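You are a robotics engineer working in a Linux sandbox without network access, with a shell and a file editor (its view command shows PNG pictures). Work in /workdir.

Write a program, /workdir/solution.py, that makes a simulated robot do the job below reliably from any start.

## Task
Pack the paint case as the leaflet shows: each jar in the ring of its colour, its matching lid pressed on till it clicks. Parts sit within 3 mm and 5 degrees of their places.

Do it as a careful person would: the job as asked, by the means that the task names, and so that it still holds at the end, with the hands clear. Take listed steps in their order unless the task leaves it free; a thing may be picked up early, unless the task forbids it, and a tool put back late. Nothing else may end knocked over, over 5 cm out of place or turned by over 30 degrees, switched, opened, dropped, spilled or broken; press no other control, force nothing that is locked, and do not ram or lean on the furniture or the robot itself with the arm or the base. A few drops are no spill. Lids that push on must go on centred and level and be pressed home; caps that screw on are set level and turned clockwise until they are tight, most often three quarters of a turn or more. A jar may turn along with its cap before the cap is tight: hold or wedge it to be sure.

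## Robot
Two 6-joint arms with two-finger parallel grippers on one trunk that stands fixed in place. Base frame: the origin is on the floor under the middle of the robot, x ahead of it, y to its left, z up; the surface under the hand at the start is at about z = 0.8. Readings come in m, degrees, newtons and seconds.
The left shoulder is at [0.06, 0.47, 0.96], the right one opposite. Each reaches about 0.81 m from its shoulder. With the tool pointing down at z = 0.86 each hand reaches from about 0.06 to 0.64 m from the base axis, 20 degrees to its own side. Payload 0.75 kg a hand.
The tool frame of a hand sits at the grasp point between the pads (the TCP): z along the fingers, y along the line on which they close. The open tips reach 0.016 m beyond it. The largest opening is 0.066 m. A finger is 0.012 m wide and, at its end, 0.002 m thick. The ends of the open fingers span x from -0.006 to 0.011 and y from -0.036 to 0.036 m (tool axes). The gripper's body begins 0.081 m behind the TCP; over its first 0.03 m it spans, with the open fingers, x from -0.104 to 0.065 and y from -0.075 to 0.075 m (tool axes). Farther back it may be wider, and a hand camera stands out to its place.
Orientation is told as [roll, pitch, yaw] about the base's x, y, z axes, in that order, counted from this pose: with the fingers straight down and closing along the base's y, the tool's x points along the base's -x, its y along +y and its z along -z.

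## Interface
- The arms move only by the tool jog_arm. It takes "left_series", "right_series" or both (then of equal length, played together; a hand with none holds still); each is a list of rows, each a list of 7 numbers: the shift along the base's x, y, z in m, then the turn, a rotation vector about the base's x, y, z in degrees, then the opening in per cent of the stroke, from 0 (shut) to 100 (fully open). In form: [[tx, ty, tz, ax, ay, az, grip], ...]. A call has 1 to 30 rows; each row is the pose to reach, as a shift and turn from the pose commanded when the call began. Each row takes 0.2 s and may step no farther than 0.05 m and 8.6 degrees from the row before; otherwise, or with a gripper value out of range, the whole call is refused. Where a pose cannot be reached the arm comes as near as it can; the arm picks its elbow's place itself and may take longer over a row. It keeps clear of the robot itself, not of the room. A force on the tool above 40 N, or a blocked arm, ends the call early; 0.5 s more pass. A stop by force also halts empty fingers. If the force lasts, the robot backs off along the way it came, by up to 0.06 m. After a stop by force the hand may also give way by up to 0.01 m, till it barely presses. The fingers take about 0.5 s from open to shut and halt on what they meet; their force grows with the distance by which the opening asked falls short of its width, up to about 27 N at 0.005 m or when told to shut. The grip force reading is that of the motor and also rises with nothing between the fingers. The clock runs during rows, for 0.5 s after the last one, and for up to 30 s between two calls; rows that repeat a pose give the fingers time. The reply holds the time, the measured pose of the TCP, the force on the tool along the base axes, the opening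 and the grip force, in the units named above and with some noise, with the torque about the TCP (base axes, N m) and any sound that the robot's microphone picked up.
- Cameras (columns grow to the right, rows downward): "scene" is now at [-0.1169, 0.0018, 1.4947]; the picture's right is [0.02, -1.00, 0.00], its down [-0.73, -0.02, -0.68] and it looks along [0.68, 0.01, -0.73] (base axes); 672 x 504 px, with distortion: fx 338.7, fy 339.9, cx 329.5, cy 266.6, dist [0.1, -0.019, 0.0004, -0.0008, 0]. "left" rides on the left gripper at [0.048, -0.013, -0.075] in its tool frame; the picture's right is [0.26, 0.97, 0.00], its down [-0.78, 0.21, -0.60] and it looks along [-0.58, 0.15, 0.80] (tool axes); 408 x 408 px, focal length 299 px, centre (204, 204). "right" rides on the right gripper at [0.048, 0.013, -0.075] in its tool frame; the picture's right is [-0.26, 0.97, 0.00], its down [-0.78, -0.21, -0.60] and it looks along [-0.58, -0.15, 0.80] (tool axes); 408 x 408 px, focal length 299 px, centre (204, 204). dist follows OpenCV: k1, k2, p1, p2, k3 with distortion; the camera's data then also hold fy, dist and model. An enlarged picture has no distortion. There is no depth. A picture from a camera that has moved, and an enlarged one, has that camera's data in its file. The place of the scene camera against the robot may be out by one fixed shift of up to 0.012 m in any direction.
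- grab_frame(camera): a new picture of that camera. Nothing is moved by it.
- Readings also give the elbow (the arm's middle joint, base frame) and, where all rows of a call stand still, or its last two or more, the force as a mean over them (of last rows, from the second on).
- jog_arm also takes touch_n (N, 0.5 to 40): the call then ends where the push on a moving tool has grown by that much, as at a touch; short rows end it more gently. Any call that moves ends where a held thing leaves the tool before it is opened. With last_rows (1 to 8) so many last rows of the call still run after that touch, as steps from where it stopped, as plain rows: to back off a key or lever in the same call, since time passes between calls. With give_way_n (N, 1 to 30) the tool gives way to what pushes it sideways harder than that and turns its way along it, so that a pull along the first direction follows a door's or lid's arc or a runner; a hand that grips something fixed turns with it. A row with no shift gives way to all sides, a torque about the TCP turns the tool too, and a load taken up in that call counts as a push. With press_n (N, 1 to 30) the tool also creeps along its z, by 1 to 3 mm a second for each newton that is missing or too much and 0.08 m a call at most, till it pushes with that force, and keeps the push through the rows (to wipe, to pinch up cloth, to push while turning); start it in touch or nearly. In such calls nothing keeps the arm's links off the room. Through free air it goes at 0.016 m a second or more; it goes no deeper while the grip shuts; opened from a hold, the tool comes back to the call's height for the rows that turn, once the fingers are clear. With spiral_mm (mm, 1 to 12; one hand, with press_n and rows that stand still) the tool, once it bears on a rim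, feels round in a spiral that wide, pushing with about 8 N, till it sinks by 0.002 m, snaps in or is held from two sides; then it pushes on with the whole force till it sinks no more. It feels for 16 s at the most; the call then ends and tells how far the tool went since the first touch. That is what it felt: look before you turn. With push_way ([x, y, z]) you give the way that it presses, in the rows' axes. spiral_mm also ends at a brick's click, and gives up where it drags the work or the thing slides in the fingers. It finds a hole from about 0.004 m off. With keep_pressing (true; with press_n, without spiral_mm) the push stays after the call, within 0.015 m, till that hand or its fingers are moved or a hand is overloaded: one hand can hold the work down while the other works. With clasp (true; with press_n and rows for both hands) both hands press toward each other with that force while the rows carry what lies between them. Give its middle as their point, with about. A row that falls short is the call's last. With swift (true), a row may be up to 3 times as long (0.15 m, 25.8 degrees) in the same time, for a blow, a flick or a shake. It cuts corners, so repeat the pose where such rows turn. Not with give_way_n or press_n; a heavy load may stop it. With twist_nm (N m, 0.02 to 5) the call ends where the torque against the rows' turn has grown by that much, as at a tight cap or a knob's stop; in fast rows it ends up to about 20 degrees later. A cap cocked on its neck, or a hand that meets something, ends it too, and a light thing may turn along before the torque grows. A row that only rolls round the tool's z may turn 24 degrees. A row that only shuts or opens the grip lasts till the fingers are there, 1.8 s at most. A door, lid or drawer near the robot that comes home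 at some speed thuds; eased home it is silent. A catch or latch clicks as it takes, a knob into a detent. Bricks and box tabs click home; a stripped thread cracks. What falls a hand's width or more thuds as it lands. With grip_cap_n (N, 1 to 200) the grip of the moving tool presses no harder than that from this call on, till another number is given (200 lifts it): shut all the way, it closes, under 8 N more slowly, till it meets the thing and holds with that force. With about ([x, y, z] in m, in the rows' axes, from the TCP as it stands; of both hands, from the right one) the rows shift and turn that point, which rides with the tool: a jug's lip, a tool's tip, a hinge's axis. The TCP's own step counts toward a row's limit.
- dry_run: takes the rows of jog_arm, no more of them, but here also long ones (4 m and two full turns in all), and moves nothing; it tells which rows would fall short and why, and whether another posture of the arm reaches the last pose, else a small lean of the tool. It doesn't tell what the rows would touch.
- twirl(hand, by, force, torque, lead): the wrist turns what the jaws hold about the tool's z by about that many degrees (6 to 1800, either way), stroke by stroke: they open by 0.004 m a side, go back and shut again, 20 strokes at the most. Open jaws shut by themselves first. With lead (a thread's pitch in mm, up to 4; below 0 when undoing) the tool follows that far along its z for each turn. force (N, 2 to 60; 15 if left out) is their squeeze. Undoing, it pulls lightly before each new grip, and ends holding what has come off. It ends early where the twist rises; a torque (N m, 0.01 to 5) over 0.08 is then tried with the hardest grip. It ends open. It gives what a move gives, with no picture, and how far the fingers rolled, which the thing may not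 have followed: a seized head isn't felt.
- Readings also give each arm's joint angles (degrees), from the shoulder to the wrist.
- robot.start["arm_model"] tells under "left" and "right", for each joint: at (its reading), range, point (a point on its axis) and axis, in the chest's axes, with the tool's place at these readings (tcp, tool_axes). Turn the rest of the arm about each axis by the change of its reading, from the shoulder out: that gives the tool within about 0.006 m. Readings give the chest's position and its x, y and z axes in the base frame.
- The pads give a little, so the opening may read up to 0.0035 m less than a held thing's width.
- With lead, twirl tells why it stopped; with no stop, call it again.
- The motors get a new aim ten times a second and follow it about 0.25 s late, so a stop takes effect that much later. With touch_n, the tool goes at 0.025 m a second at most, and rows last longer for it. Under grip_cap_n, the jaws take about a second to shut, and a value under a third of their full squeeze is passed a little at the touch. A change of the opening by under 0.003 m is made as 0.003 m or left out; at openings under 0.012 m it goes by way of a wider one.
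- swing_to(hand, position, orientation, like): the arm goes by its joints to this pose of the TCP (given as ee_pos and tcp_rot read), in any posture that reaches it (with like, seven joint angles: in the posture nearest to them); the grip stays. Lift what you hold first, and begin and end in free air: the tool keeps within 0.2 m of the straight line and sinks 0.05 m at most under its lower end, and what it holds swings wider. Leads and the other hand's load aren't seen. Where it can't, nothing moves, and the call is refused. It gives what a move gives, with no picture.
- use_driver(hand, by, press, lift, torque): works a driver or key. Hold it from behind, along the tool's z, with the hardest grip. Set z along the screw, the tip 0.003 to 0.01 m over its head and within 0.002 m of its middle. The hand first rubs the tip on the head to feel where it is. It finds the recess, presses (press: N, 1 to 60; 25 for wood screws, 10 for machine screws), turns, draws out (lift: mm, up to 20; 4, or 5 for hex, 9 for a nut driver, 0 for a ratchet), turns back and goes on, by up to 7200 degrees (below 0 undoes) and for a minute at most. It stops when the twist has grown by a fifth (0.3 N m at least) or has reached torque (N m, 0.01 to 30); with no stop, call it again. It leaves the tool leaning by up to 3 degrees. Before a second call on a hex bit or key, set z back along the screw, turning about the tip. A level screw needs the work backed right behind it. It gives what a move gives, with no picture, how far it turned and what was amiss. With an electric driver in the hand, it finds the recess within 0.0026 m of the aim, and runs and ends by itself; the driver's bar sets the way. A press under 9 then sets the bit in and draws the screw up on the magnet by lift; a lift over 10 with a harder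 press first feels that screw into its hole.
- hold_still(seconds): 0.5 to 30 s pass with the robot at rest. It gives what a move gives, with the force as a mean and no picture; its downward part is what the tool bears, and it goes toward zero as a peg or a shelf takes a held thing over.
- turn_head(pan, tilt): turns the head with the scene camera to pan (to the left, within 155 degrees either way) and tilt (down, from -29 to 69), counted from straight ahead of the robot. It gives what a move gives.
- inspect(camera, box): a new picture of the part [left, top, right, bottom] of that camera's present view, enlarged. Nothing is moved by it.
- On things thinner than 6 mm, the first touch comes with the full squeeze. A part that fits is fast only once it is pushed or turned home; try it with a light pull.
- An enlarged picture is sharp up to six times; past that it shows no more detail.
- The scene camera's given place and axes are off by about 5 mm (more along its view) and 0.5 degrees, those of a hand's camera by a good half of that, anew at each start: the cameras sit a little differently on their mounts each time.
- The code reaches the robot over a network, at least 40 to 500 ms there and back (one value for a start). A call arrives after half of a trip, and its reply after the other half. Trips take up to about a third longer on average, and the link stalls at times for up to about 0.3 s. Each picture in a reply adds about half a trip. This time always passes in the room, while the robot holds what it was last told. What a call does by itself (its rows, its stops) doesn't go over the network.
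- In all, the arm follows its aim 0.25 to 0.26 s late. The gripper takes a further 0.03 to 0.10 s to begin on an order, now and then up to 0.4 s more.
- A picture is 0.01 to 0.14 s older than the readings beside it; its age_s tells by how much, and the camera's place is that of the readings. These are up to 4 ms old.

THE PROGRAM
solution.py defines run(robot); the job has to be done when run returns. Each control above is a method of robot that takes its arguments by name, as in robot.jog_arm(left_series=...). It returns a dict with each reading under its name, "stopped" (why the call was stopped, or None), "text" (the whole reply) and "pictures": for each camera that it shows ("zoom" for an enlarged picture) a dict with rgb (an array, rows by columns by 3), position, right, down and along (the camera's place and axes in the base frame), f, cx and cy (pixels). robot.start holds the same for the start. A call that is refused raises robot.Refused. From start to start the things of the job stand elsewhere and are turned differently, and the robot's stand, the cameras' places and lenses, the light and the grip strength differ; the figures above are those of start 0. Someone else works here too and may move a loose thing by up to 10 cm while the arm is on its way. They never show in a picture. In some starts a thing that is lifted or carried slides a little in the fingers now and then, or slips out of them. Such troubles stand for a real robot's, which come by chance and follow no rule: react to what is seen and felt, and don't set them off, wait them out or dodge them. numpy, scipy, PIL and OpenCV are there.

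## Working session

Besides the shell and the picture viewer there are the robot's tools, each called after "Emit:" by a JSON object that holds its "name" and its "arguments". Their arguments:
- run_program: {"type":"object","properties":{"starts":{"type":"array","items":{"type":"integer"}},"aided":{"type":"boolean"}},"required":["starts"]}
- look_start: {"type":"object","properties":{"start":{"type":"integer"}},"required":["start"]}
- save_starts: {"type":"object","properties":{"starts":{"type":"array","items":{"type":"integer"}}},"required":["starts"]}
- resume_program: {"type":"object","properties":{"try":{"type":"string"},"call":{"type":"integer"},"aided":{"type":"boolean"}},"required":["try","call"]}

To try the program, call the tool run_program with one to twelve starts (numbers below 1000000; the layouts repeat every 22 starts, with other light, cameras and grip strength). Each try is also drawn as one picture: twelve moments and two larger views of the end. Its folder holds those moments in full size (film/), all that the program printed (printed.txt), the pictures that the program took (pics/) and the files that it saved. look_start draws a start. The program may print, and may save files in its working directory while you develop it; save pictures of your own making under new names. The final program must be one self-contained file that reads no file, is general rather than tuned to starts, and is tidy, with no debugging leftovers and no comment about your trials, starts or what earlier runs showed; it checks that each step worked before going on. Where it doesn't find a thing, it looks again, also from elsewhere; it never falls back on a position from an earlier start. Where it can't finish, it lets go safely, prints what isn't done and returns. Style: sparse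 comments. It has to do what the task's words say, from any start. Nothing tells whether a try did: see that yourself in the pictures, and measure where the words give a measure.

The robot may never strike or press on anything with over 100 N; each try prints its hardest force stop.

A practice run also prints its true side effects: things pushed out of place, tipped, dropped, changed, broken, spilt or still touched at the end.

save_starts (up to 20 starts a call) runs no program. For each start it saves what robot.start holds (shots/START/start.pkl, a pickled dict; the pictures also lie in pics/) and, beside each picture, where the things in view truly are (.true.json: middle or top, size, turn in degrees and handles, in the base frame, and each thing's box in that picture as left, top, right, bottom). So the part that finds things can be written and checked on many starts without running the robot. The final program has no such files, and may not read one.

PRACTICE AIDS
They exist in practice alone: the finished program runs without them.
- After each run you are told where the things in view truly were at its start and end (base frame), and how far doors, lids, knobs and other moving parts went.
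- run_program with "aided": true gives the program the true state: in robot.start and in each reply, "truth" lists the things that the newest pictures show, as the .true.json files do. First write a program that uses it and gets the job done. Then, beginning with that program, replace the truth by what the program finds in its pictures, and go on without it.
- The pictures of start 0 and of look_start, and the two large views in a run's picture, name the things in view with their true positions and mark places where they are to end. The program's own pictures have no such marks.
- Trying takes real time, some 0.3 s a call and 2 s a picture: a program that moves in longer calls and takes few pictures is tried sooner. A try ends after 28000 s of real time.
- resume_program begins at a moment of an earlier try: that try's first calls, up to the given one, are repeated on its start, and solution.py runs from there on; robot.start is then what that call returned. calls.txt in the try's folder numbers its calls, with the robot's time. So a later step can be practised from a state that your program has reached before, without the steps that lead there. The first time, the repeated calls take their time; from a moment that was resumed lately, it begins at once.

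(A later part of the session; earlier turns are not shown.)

```bash
cd /workdir && cat src/i_cell.py src/g_find.py; cat dev/opt.py dev/dbg.py dev/lg.sh
```

```text
# ---------------------------------------------------------------- looking and moving

def grasps(*rows):
    return [Grasp(*row, lean) for row in rows for lean in LEANS]


def rest_doubt(T, shift):
    """How well the pose of a thing is known that has been seen resting, upright or not."""
    lean = (1.5 if tilt(T) < 5 * DEG else 9) * DEG
    A = adjoint(pose(T[:3, :3].T))
    return A @ spread([shift, shift, 4 * MM], [lean, lean, 5 * DEG]) @ A.T


class Cell:
    """The robot and what it knows of the table."""

    def __init__(self, robot):
        self.robot, self.belief = robot, Belief()
        self.arms = [Arm(robot, name, self.belief) for name in ('left', 'right')]
        self.head = Part(self.belief, np.eye(4), spread(8 * MM, .4 * DEG))
        self.gains = {camera: np.ones(3) for camera in [None] + self.arms}
        self.overview, self.map, self.things = None, None, {}
        self.case = self.add('case', case_shape())
        self.add('mill', mill_shape())
        self.add('rack', rack_shape())
        self.add('muller', muller_shape(), 0, grasps((0, 58, 28.4, 0)))
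        self.add('bottle', bottle_shape(), 0, grasps((0, 76, 21.6, 0), (0, 40, 42.6, 1)))
        self.add('soap', soap_shape(), 4, grasps((0, 48, 42, 0), (0, 32, 42, .5)))
        self.add('cup', cup_shape(), 0, grasps((0, 48, 45.6, 0), (0, 32, 45, .5)))
        for name, length, paint in (('dark divider', 141, 'walnut'), ('pale divider', 125, 'birch')):
            self.add(name, divider_shape(length, paint, paint == 'birch'), 2,
                     grasps((37.5 - length / 2, 28, 6, 0), (-18, 28, 6, .4), (25, 28, 6, .8)))
        colours = sorted(RINGS, key=lambda c: c in ('white', 'black'))
        for colour in colours:
            self.add(colour + ' jar', jar_shape(colour), 0, grasps((0, 27, 36, 0), (0, 31, 36, .3), (0, 13, 36, .6)))
        for colour in colours:
            self.add(colour + ' lid', lid_shape(colour), 0, grasps((0, 6.5, 38, 0), (0, 8, 38, .2), (0, 9.5, 38, .6)))

    def add(self, name, *details):
        self.things[name] = Thing(self.belief, name, *details)
        return self.things[name]

    def other(self, arm):
        return self.arms[arm is self.arms[0]]

    def known(self, but=None):
        return [t for t in self.things.values() if t.known and t is not but]

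    def terrain(self, *but):
        standing = [t for t in self.things.values() if t.holder not in self.arms and t not in but]
        return Terrain([carry(B, t.shape.cloud) for t in standing for B in ([t.pose] if t.known else t.hints[:1])])

    def eye(self, pic):
        return pic.arm.mount.after(pic.arm.frame()) if pic.arm else self.head.after(self.belief.origin())

    def picture(self, shots, arm=None):
        return Picture(shots, self.gains[arm], arm)

    def balance(self, pic):
        """Sets a camera's colour balance by the case's grey insert, and gives the picture anew."""
        T = inv(self.eye(pic)[0]) @ self.case.pose
        uv, paint, _ = self.sight(pic, self.case, T).skin(T, 9999)
        if (paint == PAINT['grey']).sum() > 40:
            self.gains[pic.arm] *= GREY / np.median(sample(pic.rgb, uv[paint == PAINT['grey']]), 0)
        return self.picture(pic.shots, pic.arm)

    def hand_picture(self, arm):
        arm.flex.loosen(.2 * MM, .03 * DEG)
        return self.picture([self.robot.grab_frame(camera=arm.name)['pictures'][arm.name]], arm)

    def pixel(self, X):
        """Where points lie in the scene camera's whole, distorted picture."""
        view, X = self.overview, carry(inv(self.head.value), np.atleast_2d(X))
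        K = np.array([[view['f'], 0, view['cx']], [0, view.get('fy', view['f']), view['cy']], [0, 0, 1]])
        return cv2.projectPoints(X, np.zeros(3), np.zeros(3), K, np.array(view.get('dist', [0.0] * 5)))[0][:, 0]

    def zoom(self, uv):
        size = np.array(self.overview['rgb'].shape[1::-1])
        half = size / 2 * np.clip((np.ptp(uv, axis=0) / size).max(), 1 / 6, 1)
        middle = np.clip((uv.min(0) + uv.max(0)) / 2, half, size - half)
        return self.robot.inspect(camera='scene', box=np.r_[middle - half, middle + half].tolist())['pictures']['zoom']

    def scene_picture(self, point, reach):
        around = reach * np.array([[.7, 0, 0], [-.7, 0, 0], [0, 1, 0], [0, -1, 0]])
        return self.picture([self.zoom(self.pixel(point + around))])

    def hands(self, pic):
        return [screen for arm in self.arms for screen in arm.screens(arm is pic.arm)]

    def sight(self, pic, thing, T):
        back = inv(self.eye(pic)[0])
        screens = [(shape, back @ S, slack) for shape, S, slack in self.hands(pic)]
        centre = carry(T, thing.shape.middle)
        for other in self.known(thing):
            S = back @ other.pose
            X = carry(S, other.shape.middle)
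            aside = np.linalg.norm(X - centre * np.clip(X @ centre / (centre @ centre), 0, 1))
            if aside < thing.shape.radius + other.shape.radius:
                near = other is self.case or other.holder is thing or thing.holder is other.holder is self.case
                screens.append((other.shape, S, .3 * MM if near else -.7 * MM))
        return Sight(pic, thing.shape, back[:3, 2], screens)

    def observe(self, pic, *things):
        """Refines things in a picture. For each: True if it is there, False if not, None if it is out of sight."""
        verdicts = []
        for thing in things:
            T, H, S = self.belief.relate(self.eye(pic), thing.frame())
            sight = self.sight(pic, thing, T)
            edges = sight.outline(T)[0]
            if len(edges) < 22 or edges[:, 11].sum() < 8:
                verdicts.append(None)
                continue
            d, info, share = sight.locate(T, S)
            odd = d @ np.linalg.solve(S, d) > 20
            if share < .72 or odd:
                slip = self.slip(thing)
                wide = sight.locate(T, S + slip)
                if wide[2] > share + (-.03 if odd else .12) and sight.painted(T @ twist(wide[0])) > .3:
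                    thing.fade(1, slip)
                    S, (d, info, share) = S + slip, wide
            there = share > .7 or share > .3 and sight.painted(T @ twist(d)) > .28
            if there:
                blur, depth = .12 * MM / thing.shape.radius, np.r_[inv(T)[:3, 3], 0, 0, 0]
                self.belief.learn(H, S, d, info, spread(.12 * MM, blur) + 3 * blur ** 2 * np.outer(depth, depth))
            trace(self, pic, thing, sight, T, d, S, share, there)
            verdicts.append(there)
        return verdicts

    def slip(self, thing):
        """How far a thing may have been shifted unnoticed and still be recognised."""
        if thing.holder in self.arms:
            A = adjoint(inv(thing.value) @ pose(None, PINCH))
            return A @ spread(np.array([3, .5, 4]) * MM, np.array([2, 9, 2]) * DEG) @ A.T
        return spread(4 * MM, 6 * DEG) if thing.grips else spread([5 * MM, 5 * MM, 0], [0, 0, 1.5 * DEG])

    def taken(self, pic, but):
        """At half size, the parts of a picture that show known things."""
        mask, back = np.zeros(pic.hsv[::2, ::2].shape[:2], np.float32), inv(self.eye(pic)[0])
        for other in self.known(but):
            X = carry(back @ other.pose, other.shape.cloud)
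            if other.grips and X[:, 2].min() > .02:
                cv2.fillConvexPoly(mask, cv2.convexHull((pic.project(X) / 2).astype(np.int32)), 1)
        return mask

    def search(self, pic, thing):
        """Looks for a thing all over a picture. What a hand's camera finds is checked in the view from above."""
        case, stray = self.case.pose, self.straying(thing)
        near, far = (-.14, .15) if thing.last is None else (-.21, .22)
        u, v = np.mgrid[-.63:.64:.07, near:far if thing.grips else .3:.07].reshape(2, -1)
        search = Search(pic, self.eye(pic)[0], thing.shape, self.taken(pic, thing), stray, self.ground)
        poses = search.candidates(carry(case, np.c_[u, v, 0 * u])[:, :2], *postures(thing, heading(case[:, 0])))
        found = []
        for B in poses + thing.hints:
            merit, _, B = self.judge(pic, thing, B)
            if pic.arm and merit > .2:
                second, weight, _ = self.judge(self.map, thing, B)
                merit = (merit + second) / (1 + weight)
            found.append((merit - .03 * tilt(B) ** .5 - .3 * self.clashes(thing, B) - stray(B), B))
        found.sort(key=lambda f: -f[0])
        trace_search(self, thing, found, pic)
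        if not pic.arm:
            thing.hints = [B for merit, B in found[:4] if merit > .2]
        for merit, B in found[:1]:
            if merit > (.42 if thing.grips else .25):
                thing.put(B, rest_doubt(B, 3 * MM), self.case if self.in_case(B[:2, 3]) else None)
                if not self.observe(pic, thing)[0]:
                    thing.holder, thing.known = None, False
                elif pic.arm:
                    self.observe(self.map, thing)
                thing.checked = bool(pic.arm)
        return thing.known

    def judge(self, pic, thing, B):
        """The merit of a pose for a thing in a picture, the most that its view allows, and that pose refined."""
        eye, shape = self.eye(pic)[0], thing.shape
        T = inv(eye) @ B
        sight = self.sight(pic, thing, T)
        if len(sight.outline(T)[0]) < 22:
            return 0, 0, B
        d, _, share = sight.locate(T, rest_doubt(B, 3 * MM if pic.arm else 2 * MM), np.inf)
        T = T @ twist(d)
        shown = len(sight.outline(T, 9999)[0]) / max(len(Sight(pic, shape, UP).outline(T, 9999)[0]), 1)
        most = pic.holds(pic.project(carry(T, shape.cloud))).mean() ** .5 * shown ** .35
        return most * share * sight.painted(T) ** .5 * (1 - .5 * shape.round * sight.spilt(T)), most, eye @ T

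    def in_case(self, xy):
        return (abs(carry(inv(self.case.pose), np.r_[xy, TABLE])[:2]) < self.case.shape.hi[:2]).all()

    def ground(self, xy):
        if not self.in_case(xy):
            return TABLE + BOARD / 2
        return TABLE + (INSERT if carry(inv(self.case.pose), np.r_[xy, TABLE])[0] < 28 * MM else FLOOR) * MM

    def straying(self, thing):
        """How unlikely a place is for a thing: it is expected where it was, or else near its like."""
        like = [t.pose[:2, 3] for t in self.known(thing) if t.kind == thing.kind and not t.holder]
        near = [thing.last] if thing.last is not None else like if thing.grips else []
        reach = .06 if thing.kind == 'divider' else .15

        def stray(B):
            xy = B[:2, 3]
            away = min((ramp(np.linalg.norm(xy - other), reach, 3 * reach) for other in near), default=0)
            refuted = sum(np.linalg.norm(xy - other) < 15 * MM for other in thing.refuted)
            return .2 * away + .08 * min(refuted, 2) + self.in_case(xy) * (.08 if thing.handled else .3)
        return stray

    def clashes(self, thing, B):
        X = carry(B, thing.shape.middle)
        return any((abs(carry(inv(t.pose), X) - t.shape.middle) < (t.shape.hi - t.shape.lo) / 2 - 3 * MM).all()
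                   for t in self.known(thing) if t is not self.case)

    def panorama(self):
        """The whole table in one sharp picture."""
        for arm in self.arms:
            self.park(arm)
        width = self.overview['rgb'].shape[1]
        far, near = self.pixel([(.78, 0, TABLE + .05), (.2, 0, TABLE)])[:, 1]
        us, vs = np.linspace(18, width - 18, 5), np.linspace(far, near, 3)
        return self.picture([self.zoom(np.array([[us[i] - 4, vs[k] - 4], [us[i + 1] + 4, vs[k + 1] + 4]]))
                             for i in range(4) for k in range(2)])

    def find_case(self, pic):
        self.case.loosen([1 * MM, 1 * MM, 0], [0, 0, .3 * DEG])
        if not (self.case.known and self.observe(pic, self.case)[0]):
            self.case.put(find_rings(pic, self.eye(pic)[0]), spread([8 * MM, 8 * MM, .3 * MM], [.001, .001, .03]))
            self.case.known = bool(self.observe(pic, self.case)[0])
        return self.case.known

    def take_stock(self, pic):
        """Checks the known things in a picture of the table and looks for the others."""
        self.map = pic
        if not self.find_case(pic):
            raise Trouble('the case is not to be seen')
        for thing in self.known(self.case):
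            if not thing.holder and self.observe(pic, thing)[0] is False:
                thing.forget()
        for thing in 2 * list(self.things.values()):
            if not thing.known:
                self.search(pic, thing)

    def calibrate(self, pic):
        """Finds where a hand's camera sits from the open fingers in its picture."""
        arm = pic.arm
        T, H, S = self.belief.relate(self.eye(pic), arm.frame())
        sight = Sight(pic, finger_shape(arm.width), self.eye(pic)[0][2, :3])
        d, info, share = sight.locate(T, S, np.inf)
        if share > .4:
            self.belief.learn(H, S, d, info, spread(.3 * MM, .1 * DEG))

    def travel(self, arm, T):
        """Takes the hand over everything to a pose."""
        A, terrain = arm.pose, self.terrain()
        P = hand_points(max(arm.width, arm.grip))
        if arm.load:
            P = np.vstack([P, carry(arm.load.value, arm.load.shape.cloud[::3])])
        for rise in np.arange(0, .2, .015):
            z = min(A[2, 3], T[2, 3]) + rise
            A2, T2 = raised(A, max(z - A[2, 3], 0)), raised(T, max(z - T[2, 3], 0))
            qa, qb = arm.solve(A2)[0], arm.solve(T2)[0]
            n = int(np.ceil(max(gap(A2, T2)[0] / .028, abs(qb - qa).max() / (6 * DEG)))) + 2
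            s = np.arange(1, n + 1) / n
            across = [qa + (qb - qa) * k for k in s - .1 * np.sin(2 * np.pi * s)]
            X = np.array([carry(arm.at(q), P) for q in [qa] + across])
            if terrain.shortfall(X) < -14 * MM:
                break
        up = arm.line(A, A2, .02) if A2[2, 3] > A[2, 3] else []
        down = arm.line(T2, T, .015) if T2[2, 3] > T[2, 3] else []
        arm.follow(up + across + down)

    def hover(self, arm, T):
        """Takes the empty hand to a pose, or as far above it as is safe."""
        short = self.terrain().shortfall(carry(T, hand_points(arm.grip)))
        self.travel(arm, raised(T, max(short + 10 * MM, 0)))

    def view(self, arm, point, yaw):
        """A picture of a point by a hand's camera, if possible with the hand turned to yaw."""
        yaws = np.arange(-180, 180, 15) * DEG
        sight = carry(arm.mount.value, UP * .27)
        T = np.array([pose(R, point - R @ sight) for lean in (0, 12, 24) for R in (pointing(a, lean * DEG) for a in yaws)])
        self.hover(arm, T[np.argmin(strain(arm, T) + np.tile(wrap(yaws - yaw) ** 2, 3))])
        return self.hand_picture(arm)

    def roughness(self, xy, radius):
        """How little a spot looked like bare, level wood in the last picture of the table, from 0 to 1."""
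        offsets = np.mgrid[-1:1:21j, -1:1:21j].reshape(2, -1).T
        P = xy + offsets[np.hypot(*offsets.T) <= 1] * radius
        uv = self.map.project(carry(inv(self.head.value), np.c_[P, np.full(len(P), TABLE + BOARD / 2)]))
        hsv = self.map.colour(uv)
        dark, bright = np.percentile(hsv[:, 2], [3, 97])
        return max(ramp(dark / (bright + 1e-6), .82, .62), ramp(likeness(hsv, PAINT['wood']).mean(), .9, .7))

    def park(self, arm):
        home = pose(pointing(0), (.3, -.5 * arm.side, 1.12))
        if gap(arm.pose, home)[0] > .05:
            self.travel(arm, home)


# ---------------------------------------------------------------- finding things

def find_rings(pic, eye):
    """The pose of the case that best puts its six rings on rings of their colours."""
    step = 3 * MM
    x, y = np.meshgrid(np.arange(.15, .8, step), np.arange(-.6, .6, step), indexing='ij')
    hsv = pic.colour(pic.project(carry(inv(eye), np.stack([x, y, 0 * x + TABLE + INSERT * MM], -1))))
    ring = abs(np.hypot(*np.mgrid[-10:11, -10:11]) * step - 22 * MM) < 3 * MM
    kernel = ring / ring.sum() - ~ring / (~ring).sum()
    maps = {c: cv2.filter2D(likeness(hsv, PAINT[c]), -1, kernel) for c in RINGS}
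    found = []
    for yaw in np.arange(0, 360, 2) * DEG:
        total = sum(np.roll(maps[c], -np.rint(rz(yaw)[:2, :2] @ at * MM / step).astype(int), (0, 1))
                    for c, at in RINGS.items())
        found.append((total.max(), yaw, total.argmax()))
    _, yaw, k = max(found)
    return pose(rz(yaw), (x.flat[k], y.flat[k], TABLE))


def postures(thing, yaw):
    """The ways in which a thing may rest, the upright ones first."""
    step = 8 * MM / thing.shape.radius
    if not thing.grips:
        return [rz(yaw + a) for a in ([0] if thing.shape.round else np.arange(-3, 4) * step)], []
    turns = np.arange(0, 2 * np.pi / thing.turns, step) if thing.turns else [0]
    fallen = [] if thing.turns == 2 else [(20, 6), (52, 8), (90, 12)]
    return [rz(a) for a in turns], [rz(2 * np.pi * k / n) @ rx(lean * DEG) @ rz(a) for lean, n in fallen
                                    for k in range(n) for a in (turns if lean < 45 else [0])]


def resting(shape, R, xy, ground):
    """The pose of a shape turned by R, with its middle over xy and its lowest point on the ground."""
    return pose(R, np.r_[xy - (R @ shape.middle)[:2], ground - (shape.cloud @ R[2]).min()])


class Search:
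    """Slides templates of a shape over a picture, in which what is accounted for counts little."""

    def __init__(self, pic, eye, shape, taken, stray, ground):
        self.pic, self.eye, self.shape, self.stray, self.ground = pic, eye, shape, stray, ground
        paints = [cv2.GaussianBlur(likeness(pic.hsv[::2, ::2], p), (0, 0), 1) for p in shape.paints]
        self.maps = np.array([np.where(taken, .28, m) for m in paints] + [np.where(taken, .15, m) for m in pic.ridges])
        self.sight = Sight(pic, shape, eye[2, :3])

    def seeds(self, places):
        """The places around which there is enough of the shape's paint."""
        paint = self.maps[np.bincount(np.searchsorted(self.shape.paints, self.shape.patches[:, 6])).argmax()]
        paint = cv2.dilate(cv2.GaussianBlur(paint, (0, 0), 5), np.ones((51, 51), np.uint8))
        X = carry(inv(self.eye), np.c_[places, np.full(len(places), TABLE + self.shape.middle[2])])
        uv = self.pic.project(X)
        return places[self.pic.holds(uv) & (X[:, 2] > .05) & (sample(paint, uv / 2) > .3)]

    def match(self, R, xy, reach):
        """The best score of a posture within reach of a place, and its pose."""
        pic, shape = self.pic, self.shape
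        T = inv(self.eye) @ resting(shape, R, xy, self.ground(xy))
        E, edge, normal = self.sight.outline(T, 90)
        skin, paint, weight = self.sight.skin(T, 70)
        if len(E) < 20 or len(skin) < 10:
            return 0.0, self.eye @ T
        outer = (E[:, 10] == OUTSIDE) * E[:, 11] * np.isin(E[:, 9], shape.paints)
        way = np.rint(np.arctan2(normal[:, 1], normal[:, 0]) * 8 / np.pi).astype(int) % 8
        layer = np.r_[np.searchsorted(shape.paints, np.r_[paint, E[:, 9] * (outer > 0)]), len(shape.paints) + way]
        weight = np.r_[weight / weight.sum(), -.5 * outer / (outer.sum() + 1e-9), 2.5 * E[:, 11] / E[:, 11].sum()]
        centre = carry(T, shape.middle)
        n = int(reach * pic.f / centre[2] / 4) + 1
        steps = np.arange(-n, n + 1) * 2
        j, i = (np.clip(np.rint(v / 2).astype(int)[:, None] + steps, 0, size - 1)
                for v, size in zip(np.r_[skin, edge + normal * 6, edge].T, self.maps.shape[:0:-1]))
        score = np.tensordot(weight, self.maps[layer[:, None, None], i[:, :, None], j[:, None]], 1)
        row, column = np.unravel_index(score.argmax(), score.shape)
        ray = self.eye[:3, :3] @ pic.ray(pic.project(centre) + 2 * steps[[column, row]])
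        way = self.eye[:3, :3] @ centre
        B = shifted(self.eye @ T, ray * way[2] / ray[2] - way)
        return float(score.max()) - 3 * self.stray(B), B

    def candidates(self, places, upright, fallen):
        def best(Rs, xy, reach):
            return max((self.match(R, xy, reach) for R in Rs), key=lambda m: m[0])

        spots = []
        for _, T in sorted((best(upright + fallen[-12::3], xy, 44 * MM) for xy in self.seeds(places)), key=lambda m: -m[0]):
            xy = carry(T, self.shape.middle)[:2]
            if len(spots) < 5 and all(np.linalg.norm(xy - other) > 20 * MM for other in spots):
                spots.append(xy)
        spots += [xy + (dx, 0) for xy in spots[:1] for dx in (-.033, .033)]
        groups = [upright] + [list(g) for _, g in itertools.groupby(fallen, lambda R: round(R[2, 2], 2))]
        found = sorted((best(Rs, xy, 18 * MM) for xy in spots for Rs in groups), key=lambda m: -m[0])
        return [T for score, T in found[:7] if score > found[0][0] - .8]
VERB[0]=1; SAVE[0]=0
VERB[0]=2; SAVE[0]=1
#!/bin/bash
# lg.sh RUN : compact log
grep -v -E "^  \[[0-9]+\] (ready|press |ends)" /workdir/runs/$1/log.txt | python3 -c "
import sys,re
out=[]
for l in sys.stdin:
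    l=l.rstrip(); m=re.match(r'\s*\[(\d+)\] (\w+) (.*)',l)
    if m and m[2]=='fetch':
        k=re.match(r'(.*?) (left|right) cost (\S+) lean (\S+) pinch \[(.*?)\] tilt (\d+) stops (\d+)',m[3]); out.append(f'\n[{m[1]}] {k[1]} {k[2][0]} c{k[3]} l{k[4]} t{k[6]}'+(f' s{k[7]}' if k[7]!='1' else ''))
    elif m and m[2]=='deliver':
        k=re.search(r'cost (\S+) stop (\d+)',m[3]); out.append(f' >c{k[1]}'+(f' RELAY' if k[2]!='0' else ''))
    elif m and m[2]=='peck': out.append('x' if 'STUCK' in l else '.')
    elif m and m[2]=='review': pass
    elif m and m[2]=='sunk': out.append('_')
    elif m and m[2]=='grasp': out.append(' g')
    elif m and m[2] in('placed','pressed'): out.append(' '+m[2][:3]+' '+re.sub(r'\s+',' ',l[l.find('true@')+8:]) if 'true@' in l else ' '+m[2][:3])
    elif 'LOST' in l: out.append(f' L({m[2][0]}:{m[3].split(\" share\")[0]})')
    elif l.startswith('  search'): out.append(' S:'+l[9:60])
    else: out.append('\n  !! '+l[:150])
print(''.join(out))"
```

Emit:
{"name": "run_program", "arguments": {"starts": [4,2], "aided": true}}

```text
start 4: the program ran to its end; ended at 2521 s after 1427 calls; force stops 0; side effects: none; picture: runs/021_start4/film.png
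truly, at the start (base frame, m): beech paint case middle [0.516, -0.08, 0.817], turned -90.0 degrees; white pigment jar middle [0.535, 0.335, 0.831], turned -92.0 degrees; yellow pigment jar middle [0.603, 0.261, 0.831], turned -92.0 degrees; red pigment jar middle [0.607, 0.405, 0.831], turned -92.0 degrees; green pigment jar middle [0.629, 0.19, 0.831], turned 133.0 degrees; blue pigment jar middle [0.537, 0.407, 0.831], turned -92.0 degrees; black pigment jar middle [0.633, 0.325, 0.831], turned -22.0 degrees; pale divider middle [0.569, -0.356, 0.828], turned -90.0 degrees; dark divider middle [0.619, -0.356, 0.828], turned -90.0 degrees; teal stone muller middle [0.45, -0.405, 0.844], turned 137.0 degrees; brown binder bottle middle [0.489, -0.307, 0.851], turned -90.0 degrees; white mixing cup middle [0.4, -0.52, 0.828], turned -103.0 degrees; pink brush soap middle [0.525, -0.39, 0.837], turned -148.0 degrees; white jar lid middle [0.43, 0.406, 0.813], turned 166.0 degrees; yellow jar lid middle [0.463, 0.265, 0.814], turned -92.0 degrees; red jar lid middle [0.531, 0.191, 0.814], turned -92.0 degrees
truly, at the end (base frame, m): beech paint case middle [0.536, -0.115, 0.817], turned -89.0 degrees; white pigment jar middle [0.565, 0.006, 0.832], turned -145.0 degrees; yellow pigment jar middle [0.566, -0.052, 0.832], turned -161.0 degrees; red pigment jar middle [0.567, -0.111, 0.832], turned -72.0 degrees; green pigment jar middle [0.501, 0.004, 0.832], turned 117.0 degrees; blue pigment jar middle [0.502, -0.054, 0.832], turned -101.0 degrees; black pigment jar middle [0.507, -0.117, 0.837], turned 90.0 degrees; pale divider middle [0.539, -0.209, 0.829], turned 91.0 degrees; dark divider middle [0.539, -0.208, 0.829], turned -179.0 degrees; teal stone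 muller middle [0.573, -0.175, 0.845], turned 157.0 degrees; brown binder bottle middle [0.574, -0.239, 0.852], turned -69.0 degrees; white mixing cup middle [0.503, -0.179, 0.837], turned -98.0 degrees; pink brush soap middle [0.503, -0.241, 0.838], turned -87.0 degrees; white jar lid middle [0.565, 0.006, 0.852], turned -72.0 degrees; yellow jar lid middle [0.566, -0.052, 0.852], turned -75.0 degrees; red jar lid middle [0.567, -0.111, 0.852], turned -96.0 degrees
the soap is caught on the way down
the left arm was stopped: stopped in row 4 (left hand): the held thing left the tool; the commanded pose is no
the red lid does not go in
the black lid has to be taken in another way
the black lid is not to be seen
the black lid is not to be seen
the black lid is not to be seen
the black lid is caught on the way down
the case is not where it was
the black lid is not where it was
the black jar is not where it was
the black jar was not found
the black jar was not found
the black jar was not found
the black jar was not found
the black jar was not found
the black jar was not found
the black jar was not found
Not done: black jar, black lid
END calls 1427 t=2320 clock=2521

start 2: the program ran to its end; ended at 988 s after 680 calls; force stops 0; side effects: none; picture: runs/021_start2/film.png
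truly, at the start (base frame, m): beech paint case middle [0.356, -0.051, 0.817], turned -101.0 degrees; white pigment jar middle [0.37, 0.334, 0.831], turned -90.0 degrees; yellow pigment jar middle [0.469, 0.249, 0.831], turned 169.0 degrees; red pigment jar middle [0.46, 0.401, 0.831], turned 55.0 degrees; green pigment jar middle [0.471, 0.189, 0.831], turned -150.0 degrees; blue pigment jar middle [0.37, 0.406, 0.831], turned -90.0 degrees; black pigment jar middle [0.44, 0.334, 0.831], turned -90.0 degrees; pale divider middle [0.422, -0.348, 0.828], turned -91.0 degrees; dark divider middle [0.472, -0.349, 0.828], turned -91.0 degrees; teal stone muller middle [0.372, -0.454, 0.844], turned -49.0 degrees; brown binder bottle middle [0.368, -0.264, 0.851], turned -91.0 degrees; white mixing cup middle [0.237, -0.311, 0.822], turned -101.0 degrees; pink brush soap middle [0.294, -0.466, 0.837], turned 36.0 degrees; white jar lid middle [0.296, 0.446, 0.814], turned 162.0 degrees; yellow jar lid middle [0.3, 0.262, 0.814], turned -90.0 degrees; red jar lid middle [0.37, 0.19, 0.814], turned -90.0 degrees
truly, at the end (base frame, m): beech paint case middle [0.356, -0.051, 0.817], turned -101.0 degrees; white pigment jar middle [0.409, 0.062, 0.832], turned -122.0 degrees; yellow pigment jar middle [0.398, 0.005, 0.832], turned 143.0 degrees; red pigment jar middle [0.388, -0.053, 0.832], turned 33.0 degrees; green pigment jar middle [0.346, 0.074, 0.832], turned 178.0 degrees; blue pigment jar middle [0.336, 0.017, 0.832], turned -132.0 degrees; black pigment jar middle [0.325, -0.041, 0.832], turned -155.0 degrees; pale divider middle [0.339, -0.142, 0.829], turned -100.0 degrees; dark divider middle [0.339, -0.143, 0.829], turned 169.0 degrees; teal stone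 muller middle [0.379, -0.119, 0.845], turned 4.0 degrees; brown binder bottle middle [0.368, -0.18, 0.852], turned -82.0 degrees; white mixing cup middle [0.31, -0.104, 0.837], turned 21.0 degrees; pink brush soap middle [0.298, -0.166, 0.838], turned 79.0 degrees; white jar lid middle [0.409, 0.062, 0.852], turned 22.0 degrees; yellow jar lid middle [0.398, 0.005, 0.852], turned -142.0 degrees; red jar lid middle [0.388, -0.053, 0.852], turned -42.0 degrees
the dark divider is caught on the way down
the cup has to be taken in another way
the cup has to be taken in another way
The case is packed.
END calls 680 t=949 clock=988
```

```bash
cd /workdir && dev/lg.sh 021_start4; dev/lg.sh 021_start2
```

```text
 S:l white lid [(0.83, 13, (444, 399)), (0.82, 42, (44
[24] pale divider r c0.1 l0 t0 g >c0.0 L(r:case)._ pla [-0. -0. -0.] tilt 0 S:r dark divider [(0.72, 1, (626, -365)), (0.72, 1, (
[55] dark divider r c0.5 l0 t1 g >c0.0..._ pla [-0.18 0.28 -0. ] tilt 0
[86] muller r c0.3 l16 t1 g >c0.1.__ pla  [ 2.01 0. -0. ] tilt 0
[115] muller r c0.3 l16 t1 g >c0.1.___ pla  [ 2.01 -1. 0. ] tilt 0
[147] muller r c0.3 l16 t1 g >c0.1xx.______ pla  [-0.99 1. -0. ] tilt 0
[200] bottle r c0.1 l8 t1 g >c0.0x._ pla  [ 0.01 1. -0.1 ] tilt 0
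[230] cup r c0.0 l0 t0 g >c0.0.____ pla  [1. 1. 0.5] tilt 0
[267] soap r c0.0 l0 t1 g >c0.0._ pla  [-1. -2. 0.25] tilt 0
[297] soap r c0.1 l0 t1 g >c0.0.
  !! the soap is caught on the way down >c0.0._ pla  [ 1. -1. 0.25] tilt 0
[338] soap r c0.1 l0 t2 g >c0.0._____ pla  [ 2. -1. 0.25] tilt 0
[380] soap r c0.1 l0 t2 g >c0.0.___ pla  [ 0. -1. 0.25] tilt 0
[411] red jar l c4.0 l48 t0 g >c1.9xxxxx._ pla  [-0. 1. -0.] tilt 0
[461] yellow jar l c2.2 l40 t0 g >c0.9._ pla  [-0. 0. -0.] tilt 0
[485] white jar l c1.2 l24 t1 g >c0.7
  !! the left arm was stopped: stopped in row 4 (left hand): the held thing left the tool; the commanded pose is now the measured one S:s white jar [(0.62, 1, (543, 328)), (0.61, 1, (545, S:l white jar [(0.6, 0, (544, 328)), (0.6, 0, (544, 3
[508] white jar l c1.2 l24 t1 g L(l:white jar) >c0.7 L(s:white jar)._ pla  [-1. -1. -0.] tilt 0
[532] blue jar l c1.1 l24 t1 g >c0.6._ pla  [ 1. 0. -0.] tilt 0
[556] green jar l c0.8 l24 t0 g >c0.2x._ pla  [-1. -0. -0.] tilt 0
[584] black jar l c2.3 l32 t1 g >c1.6x._ pla  [-0. -0. -0.] tilt 0
[611] yellow lid l c2.9 l40 t1 L(l:green lid) g >c0.9. pla  [-1.02 0.72 1.5 ] tilt 0 pre  [-0.02 0.72 -0.5 ] tilt 0
[652] white lid l c1.6 l32 t31 g >c0.9 L(s:white jar). pla  [-0.61 0.88 -0.5 ] tilt 0
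[690] red lid l c5.7 l48 t0 s25 g >c2.0xxxx L(l:red jar)xx L(l:red jar)xx L(l:red jar)xx L(l:red jar)xx
  !! the red lid does not go in >c1.9 L(l:red jar)xx L(l:red jar)xx L(l:red jar)xxxx L(l:red jar). pla  [-5.88 -4.09 -0.5 ] tilt 0
[823] blue lid l c1.7 l24 t1 g >c0.5. pla pre
[865] green lid l c0.9 l16 t1 g >c0.3. pla
[892] black lid l c2.8 l40 t2 g >c0.9. pla
[918] black lid r c1.8 l16 t1
  !! the black lid has to be taken in another way
[923] black lid r c3.2 l8 t14 g >c0.5 L(s:black jar) L(s:black jar)xx
  !! the black lid is not to be seen >c0.5 L(s:black lid)
  !! the black lid is not to be seen >c0.5 L(r:black lid)xx L(r:black lid)
  !! the black lid is not to be seen >c1000.5
  !! the black lid is caught on the way down >c0.6 L(r:black lid)xx L(r:black jar) L(s:black jar). L(r:case) L(s:case)
  !! the case is not where it was L(s:case)
[1054] black lid r c10.3 l0 t1 s31 L(r:black lid)
  !! the black lid is not where it was S:s black lid [(0.54, 88, (697, 34)), (0.54, 85, (765 L(s:black jar) L(r:black jar)
[1073] cup r c0.2 l0 t18 g >c0.0._ pla 9 [1.41 0.89 0.5 ] tilt 0
[1099] soap r c0.1 l0 t2 g >c0.1.__ pla 9 [ 1.4 -0.19 0.25] tilt 0 L(s:black jar) L(l:muller) L(r:black jar)
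[1137] black jar r c0.2 l8 t6 L(r:black jar)
  !! the black jar is not where it was S:s black jar [(0.23, 83, (742, 157)), (0.23, 83, (74 S:s black jar [(0.23, 83, (742, 157)), (0.23, 83, (74 S:l black jar [(-0.0, 0, (675, -94)), (-0.02, 20, (66 S:l black jar [(0.18, 100, (740, 159)), (0.12, 90, (7 S:r black jar [(0.25, 96, (498, -126)), (0.25, 96, (4 S:r black jar [(-0.03, 52, (511, -283)), (-0.03, 52,  S:r black jar [(-0.03, 52, (653, -90)), (-0.04, 90, ( S:r black jar [(-0.02, 20, (430, -198)), (-0.04, 90,  S:r black jar [(-0.02, 20, (644, -242)), (-0.05, 90,  S:l black jar [(0.12, 73, (743, 155)), (0.12, 72, (74 S:l black jar [(0.25, 92, (739, 160)), (0.25, 92, (73 S:r black jar [(-0.0, 0, (451, -81)), (-0.02, 20, (45 S:r black jar [(0.12, 96, (759, -432)), (-0.09, 0, (5 S:l black jar [(0.1, 0, (698, -123)), (-0.03, 52, (46 S:l black jar [(-0.1, 0, (631, 140)), (-0.12, 90, (63
  !! the black jar was not found S:s black jar [(0.19, 86, (489, -105)), (0.18, 46, (6 S:s black jar [(0.19, 86, (489, -105)), (0.18, 46, (6 S:r black jar [(0.23, 92, (497, -126)), (0.22, 92, (4 S:r black jar [(-0.03, 52, (628, -31)), (-0.03, 20, ( S:r black jar [(-0.02, 20, (425, -202)), (-0.03, 52,  S:r black jar [(-0.02, 20, (600, -286)), (-0.03, 20,  S:r black jar [(0.38, 79, (496, -118)), (0.16, 58, (5 S:r black jar [(-0.03, 52, (623, -31)), (-0.04, 90, ( S:l black jar [(-0.03, 52, (660, -60)), (-0.03, 52, ( S:l black jar [(-0.02, 20, (636, -255)), (-0.04, 90,  S:r black jar [(-0.06, 90, (624, -314)), (-0.06, 90,  S:r black jar [(0.07, 94, (696, -333)), (0.01, 55, (6 S:l black jar [(-0.08, 0, (490, 117)), (-0.09, 90, (5 S:l black jar [(-0.05, 20, (698, -41)), (-0.07, 90, (
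  !! the black jar was not found S:s black jar [(0.21, 45, (724, 177)), (0.18, 86, (48 S:s black jar [(0.21, 45, (724, 177)), (0.21, 45, (72 S:l black jar [(0.1, 97, (689, 173)), (0.05, 41, (722 S:l black jar [(-0.05, 51, (726, 180)), (-0.05, 50, ( S:r black jar [(0.31, 91, (674, -102)), (-0.01, 47, ( S:r black jar [(-0.03, 20, (670, -51)), (-0.04, 90, ( S:r black jar [(0.23, 51, (743, -408)), (-0.02, 21, ( S:r black jar [(-0.03, 0, (589, -337)), (-0.04, 52, ( S:r black jar [(0.16, 105, (670, -158)), (0.1, 50, (6 S:l black jar [(0.09, 40, (724, 177)), (0.09, 40, (72 S:l black jar [(0.04, 45, (635, -241)), (-0.04, 90, ( S:r black jar [(0.11, 91, (723, -440)), (-0.07, 20, ( S:r black jar [(-0.01, 0, (516, -315)), (-0.04, 90, ( S:l black jar [(-0.08, 55, (366, 434)), (-0.1, 52, (5 S:l black jar [(-0.06, 90, (637, 0)), (-0.07, 90, (69
  !! the black jar was not found S:s black jar [(0.18, 88, (489, -105)), (0.17, 92, (6 S:s black jar [(0.18, 88, (489, -105)), (0.17, 92, (6 S:r black jar [(0.37, 110, (671, -101)), (-0.02, 52,  S:r black jar [(0.28, 91, (497, -118)), (0.14, 62, (5 S:r black jar [(-0.02, 20, (497, -287)), (-0.03, 52,  S:r black jar [(-0.0, 0, (558, -296)), (-0.02, 20, (5 S:r black jar [(0.09, 100, (346, -205)), (-0.01, 0, ( S:r black jar [(0.16, 104, (463, -69)), (0.04, 17, (4 S:l black jar [(0.0, 0, (463, -251)), (-0.02, 20, (46 S:l black jar [(0.02, 84, (550, 47)), (0.0, 94, (551, S:r black jar [(-0.02, 20, (462, -273)), (-0.03, 52,  S:r black jar [(0.16, 49, (711, -454)), (-0.08, 0, (6 S:l black jar [(0.0, 0, (664, -152)), (-0.02, 20, (65 S:l black jar [(-0.13, 90, (686, 101)), (-0.14, 52, (
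  !! the black jar was not found S:s black jar [(0.17, 82, (489, -106)), (0.17, 47, (6 S:s black jar [(0.17, 82, (489, -106)), (0.17, 47, (6 S:r black jar [(0.25, 89, (495, -118)), (0.16, 55, (5 S:r black jar [(-0.03, 52, (627, -32)), (-0.03, 52, ( S:r black jar [(-0.02, 20, (439, -249)), (-0.03, 52,  S:r black jar [(-0.02, 20, (530, -308)), (-0.03, 52,  S:r black jar [(0.14, 26, (366, -258)), (0.1, 50, (36 S:r black jar [(-0.03, 89, (674, -174)), (-0.03, 52,  S:l black jar [(-0.04, 90, (464, -11)), (-0.04, 52, ( S:l black jar [(-0.03, 52, (658, -136)), (-0.04, 90,  S:r black jar [(0.17, 24, (709, -446)), (0.07, 82, (7 S:r black jar [(-0.04, 62, (548, -670)), (-0.05, 90,  S:l black jar [(-0.11, 90, (525, 115)), (-0.15, 52, ( S:l black jar [(-0.05, 0, (629, 47)), (-0.07, 90, (63
  !! the black jar was not found S:s black jar [(0.18, 47, (670, -99)), (0.17, 94, (49 S:s black jar [(0.18, 47, (670, -99)), (0.17, 94, (49 S:r black jar [(0.17, 103, (659, -88)), (-0.02, 20, ( S:r black jar [(0.0, 91, (628, -4)), (-0.03, 52, (544 S:r black jar [(-0.02, 20, (430, -258)), (-0.04, 90,  S:r black jar [(0.03, 73, (453, -290)), (-0.02, 18, ( S:r black jar [(0.09, 55, (521, -134)), (0.08, 88, (5 S:r black jar [(-0.05, 20, (661, 0)), (-0.06, 20, (65 S:l black jar [(-0.02, 20, (435, -76)), (-0.02, 0, (4 S:l black jar [(0.04, 106, (552, 47)), (-0.04, 95, (5 S:r black jar [(-0.03, 52, (458, -277)), (-0.04, 90,  S:r black jar [(0.11, 66, (713, -452)), (-0.1, 90, (5 S:l black jar [(-0.05, 52, (681, -33)), (-0.06, 90, ( S:l black jar [(-0.14, 52, (705, 119)), (-0.15, 52, (
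  !! the black jar was not found S:s black jar [(0.17, 85, (489, -106)), (0.15, 96, (6 S:s black jar [(0.17, 85, (489, -106)), (0.15, 96, (6 S:r black jar [(0.12, 16, (367, -191)), (0.12, 3, (36 S:r black jar [(0.3, 104, (500, -137)), (0.14, 51, (5 S:r black jar [(-0.03, 52, (651, -177)), (-0.04, 90,  S:r black jar [(-0.0, 0, (470, -247)), (-0.02, 20, (4 S:r black jar [(0.06, 104, (381, -263)), (-0.0, 0, (4 S:r black jar [(-0.02, 20, (634, -204)), (-0.04, 90,  S:l black jar [(-0.06, 20, (555, 69)), (-0.07, 90, (4 S:l black jar [(-0.03, 52, (682, -181)), (-0.04, 90,  S:r black jar [(0.17, 25, (704, -454)), (0.07, 101, ( S:r black jar [(0.11, 99, (756, -436)), (-0.01, 0, (5 S:l black jar [(-0.14, 52, (604, 157)), (-0.15, 90, ( S:l black jar [(-0.09, 52, (624, 74)), (-0.09, 52, (6
  !! the black jar was not found S:s black jar [(0.18, 86, (489, -105)), (0.17, 47, (6 S:s black jar [(0.18, 86, (489, -105)), (0.17, 47, (6
  !! Not done: black jar, black lid
  !! END calls 1427 t=2320 clock=2521
 S:r cup [(0.64, 99, (207, -317)), (0.64, 99, (207, -3 S:l white lid [(0.82, 26, (305, 440)), (0.82, 26, (30
[27] pale divider r c0.1 l0 t0 g >c0.0._ pla [ 0.74 -0.11 -0. ] tilt 0 S:r dark divider [(0.71, 1, (474, -359)), (0.7, 2, (4
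[57] dark divider r c0.1 l0 t1 g >c0.0...
  !! the dark divider is caught on the way down >c0.1..._ pla  [-0.33 0.16 -0. ] tilt 0
[107] muller r c0.0 l0 t1 g >c0.0._ pla  [ 0.37 0.55 -0. ] tilt 0
[134] bottle r c0.0 l0 t0 g >c0.0._ pla  [ 0.35 1.39 -0.1 ] tilt 0
[160] cup r c3.4 l56 t97
  !! the cup has to be taken in another way
[174] cup r c4.2 l70 t107 s46 g >c2.4.___ pla  [1.97 4.65 0.5 ] tilt 180
[208] cup r c0.1 l8 t16 g >c0.0.____ pla  [0.77 0.34 0.5 ] tilt 180
[252] soap r c0.0 l0 t2 g >c0.0._ pla  [-0.05 0.01 0.25] tilt 0
[283] yellow jar l c0.3 l8 t0 L(l:green jar) L(l:green jar) g >c0.3x._ pla  [-0.19 -0.28 -0. ] tilt 0
[311] white jar l c0.0 l0 t0 g >c0.1._ pla  [-1.23 -0.55 0. ] tilt 0
[335] blue jar l c0.0 l0 t1 g >c0.0x._ pla  [-0.93 -0.61 -0. ] tilt 0
[363] green jar l c0.0 l0 t0 g >c0.0._ pla  [-0.8 -1.67 -0. ] tilt 0
[387] black jar l c0.2 l8 t1 g >c0.2._ pla  [ 1.08 -0.15 0. ] tilt 0
[411] red jar l c0.7 l16 t1 g >c0.5._ pla  [-0.14 -0.21 -0. ] tilt 0
[436] yellow lid l c0.5 l8 t1 g >c0.2. pla  [-1.44 -0.72 -0.5 ] tilt 0
[463] white lid l c0.5 l8 t25 g >c0.0. pla  [-0.65 -0.79 -0.5 ] tilt 0
[489] blue lid l c0.2 l0 t2 g >c0.0. pla
[515] red lid l c1.2 l16 t1 g >c0.4. pla  [ 0.31 0. -0.5 ] tilt 0
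[540] green lid l c0.2 l0 t1 g >c0.0. pla
[565] black lid l c0.5 l8 t0 g >c0.2. pla
[600] cup r c0.4 l0 t2
  !! the cup has to be taken in another way
[602] cup r c0.7 l8 t0 g >c0.1._ pla  [1.18 3.48 0.5 ] tilt 180
[638] cup r c10.8 l16 t5 s24 g >c0.1._ pla  [-1.2 -0.04 0.5 ] tilt 180
  !! The case is packed.
  !! END calls 680 t=949 clock=988
```

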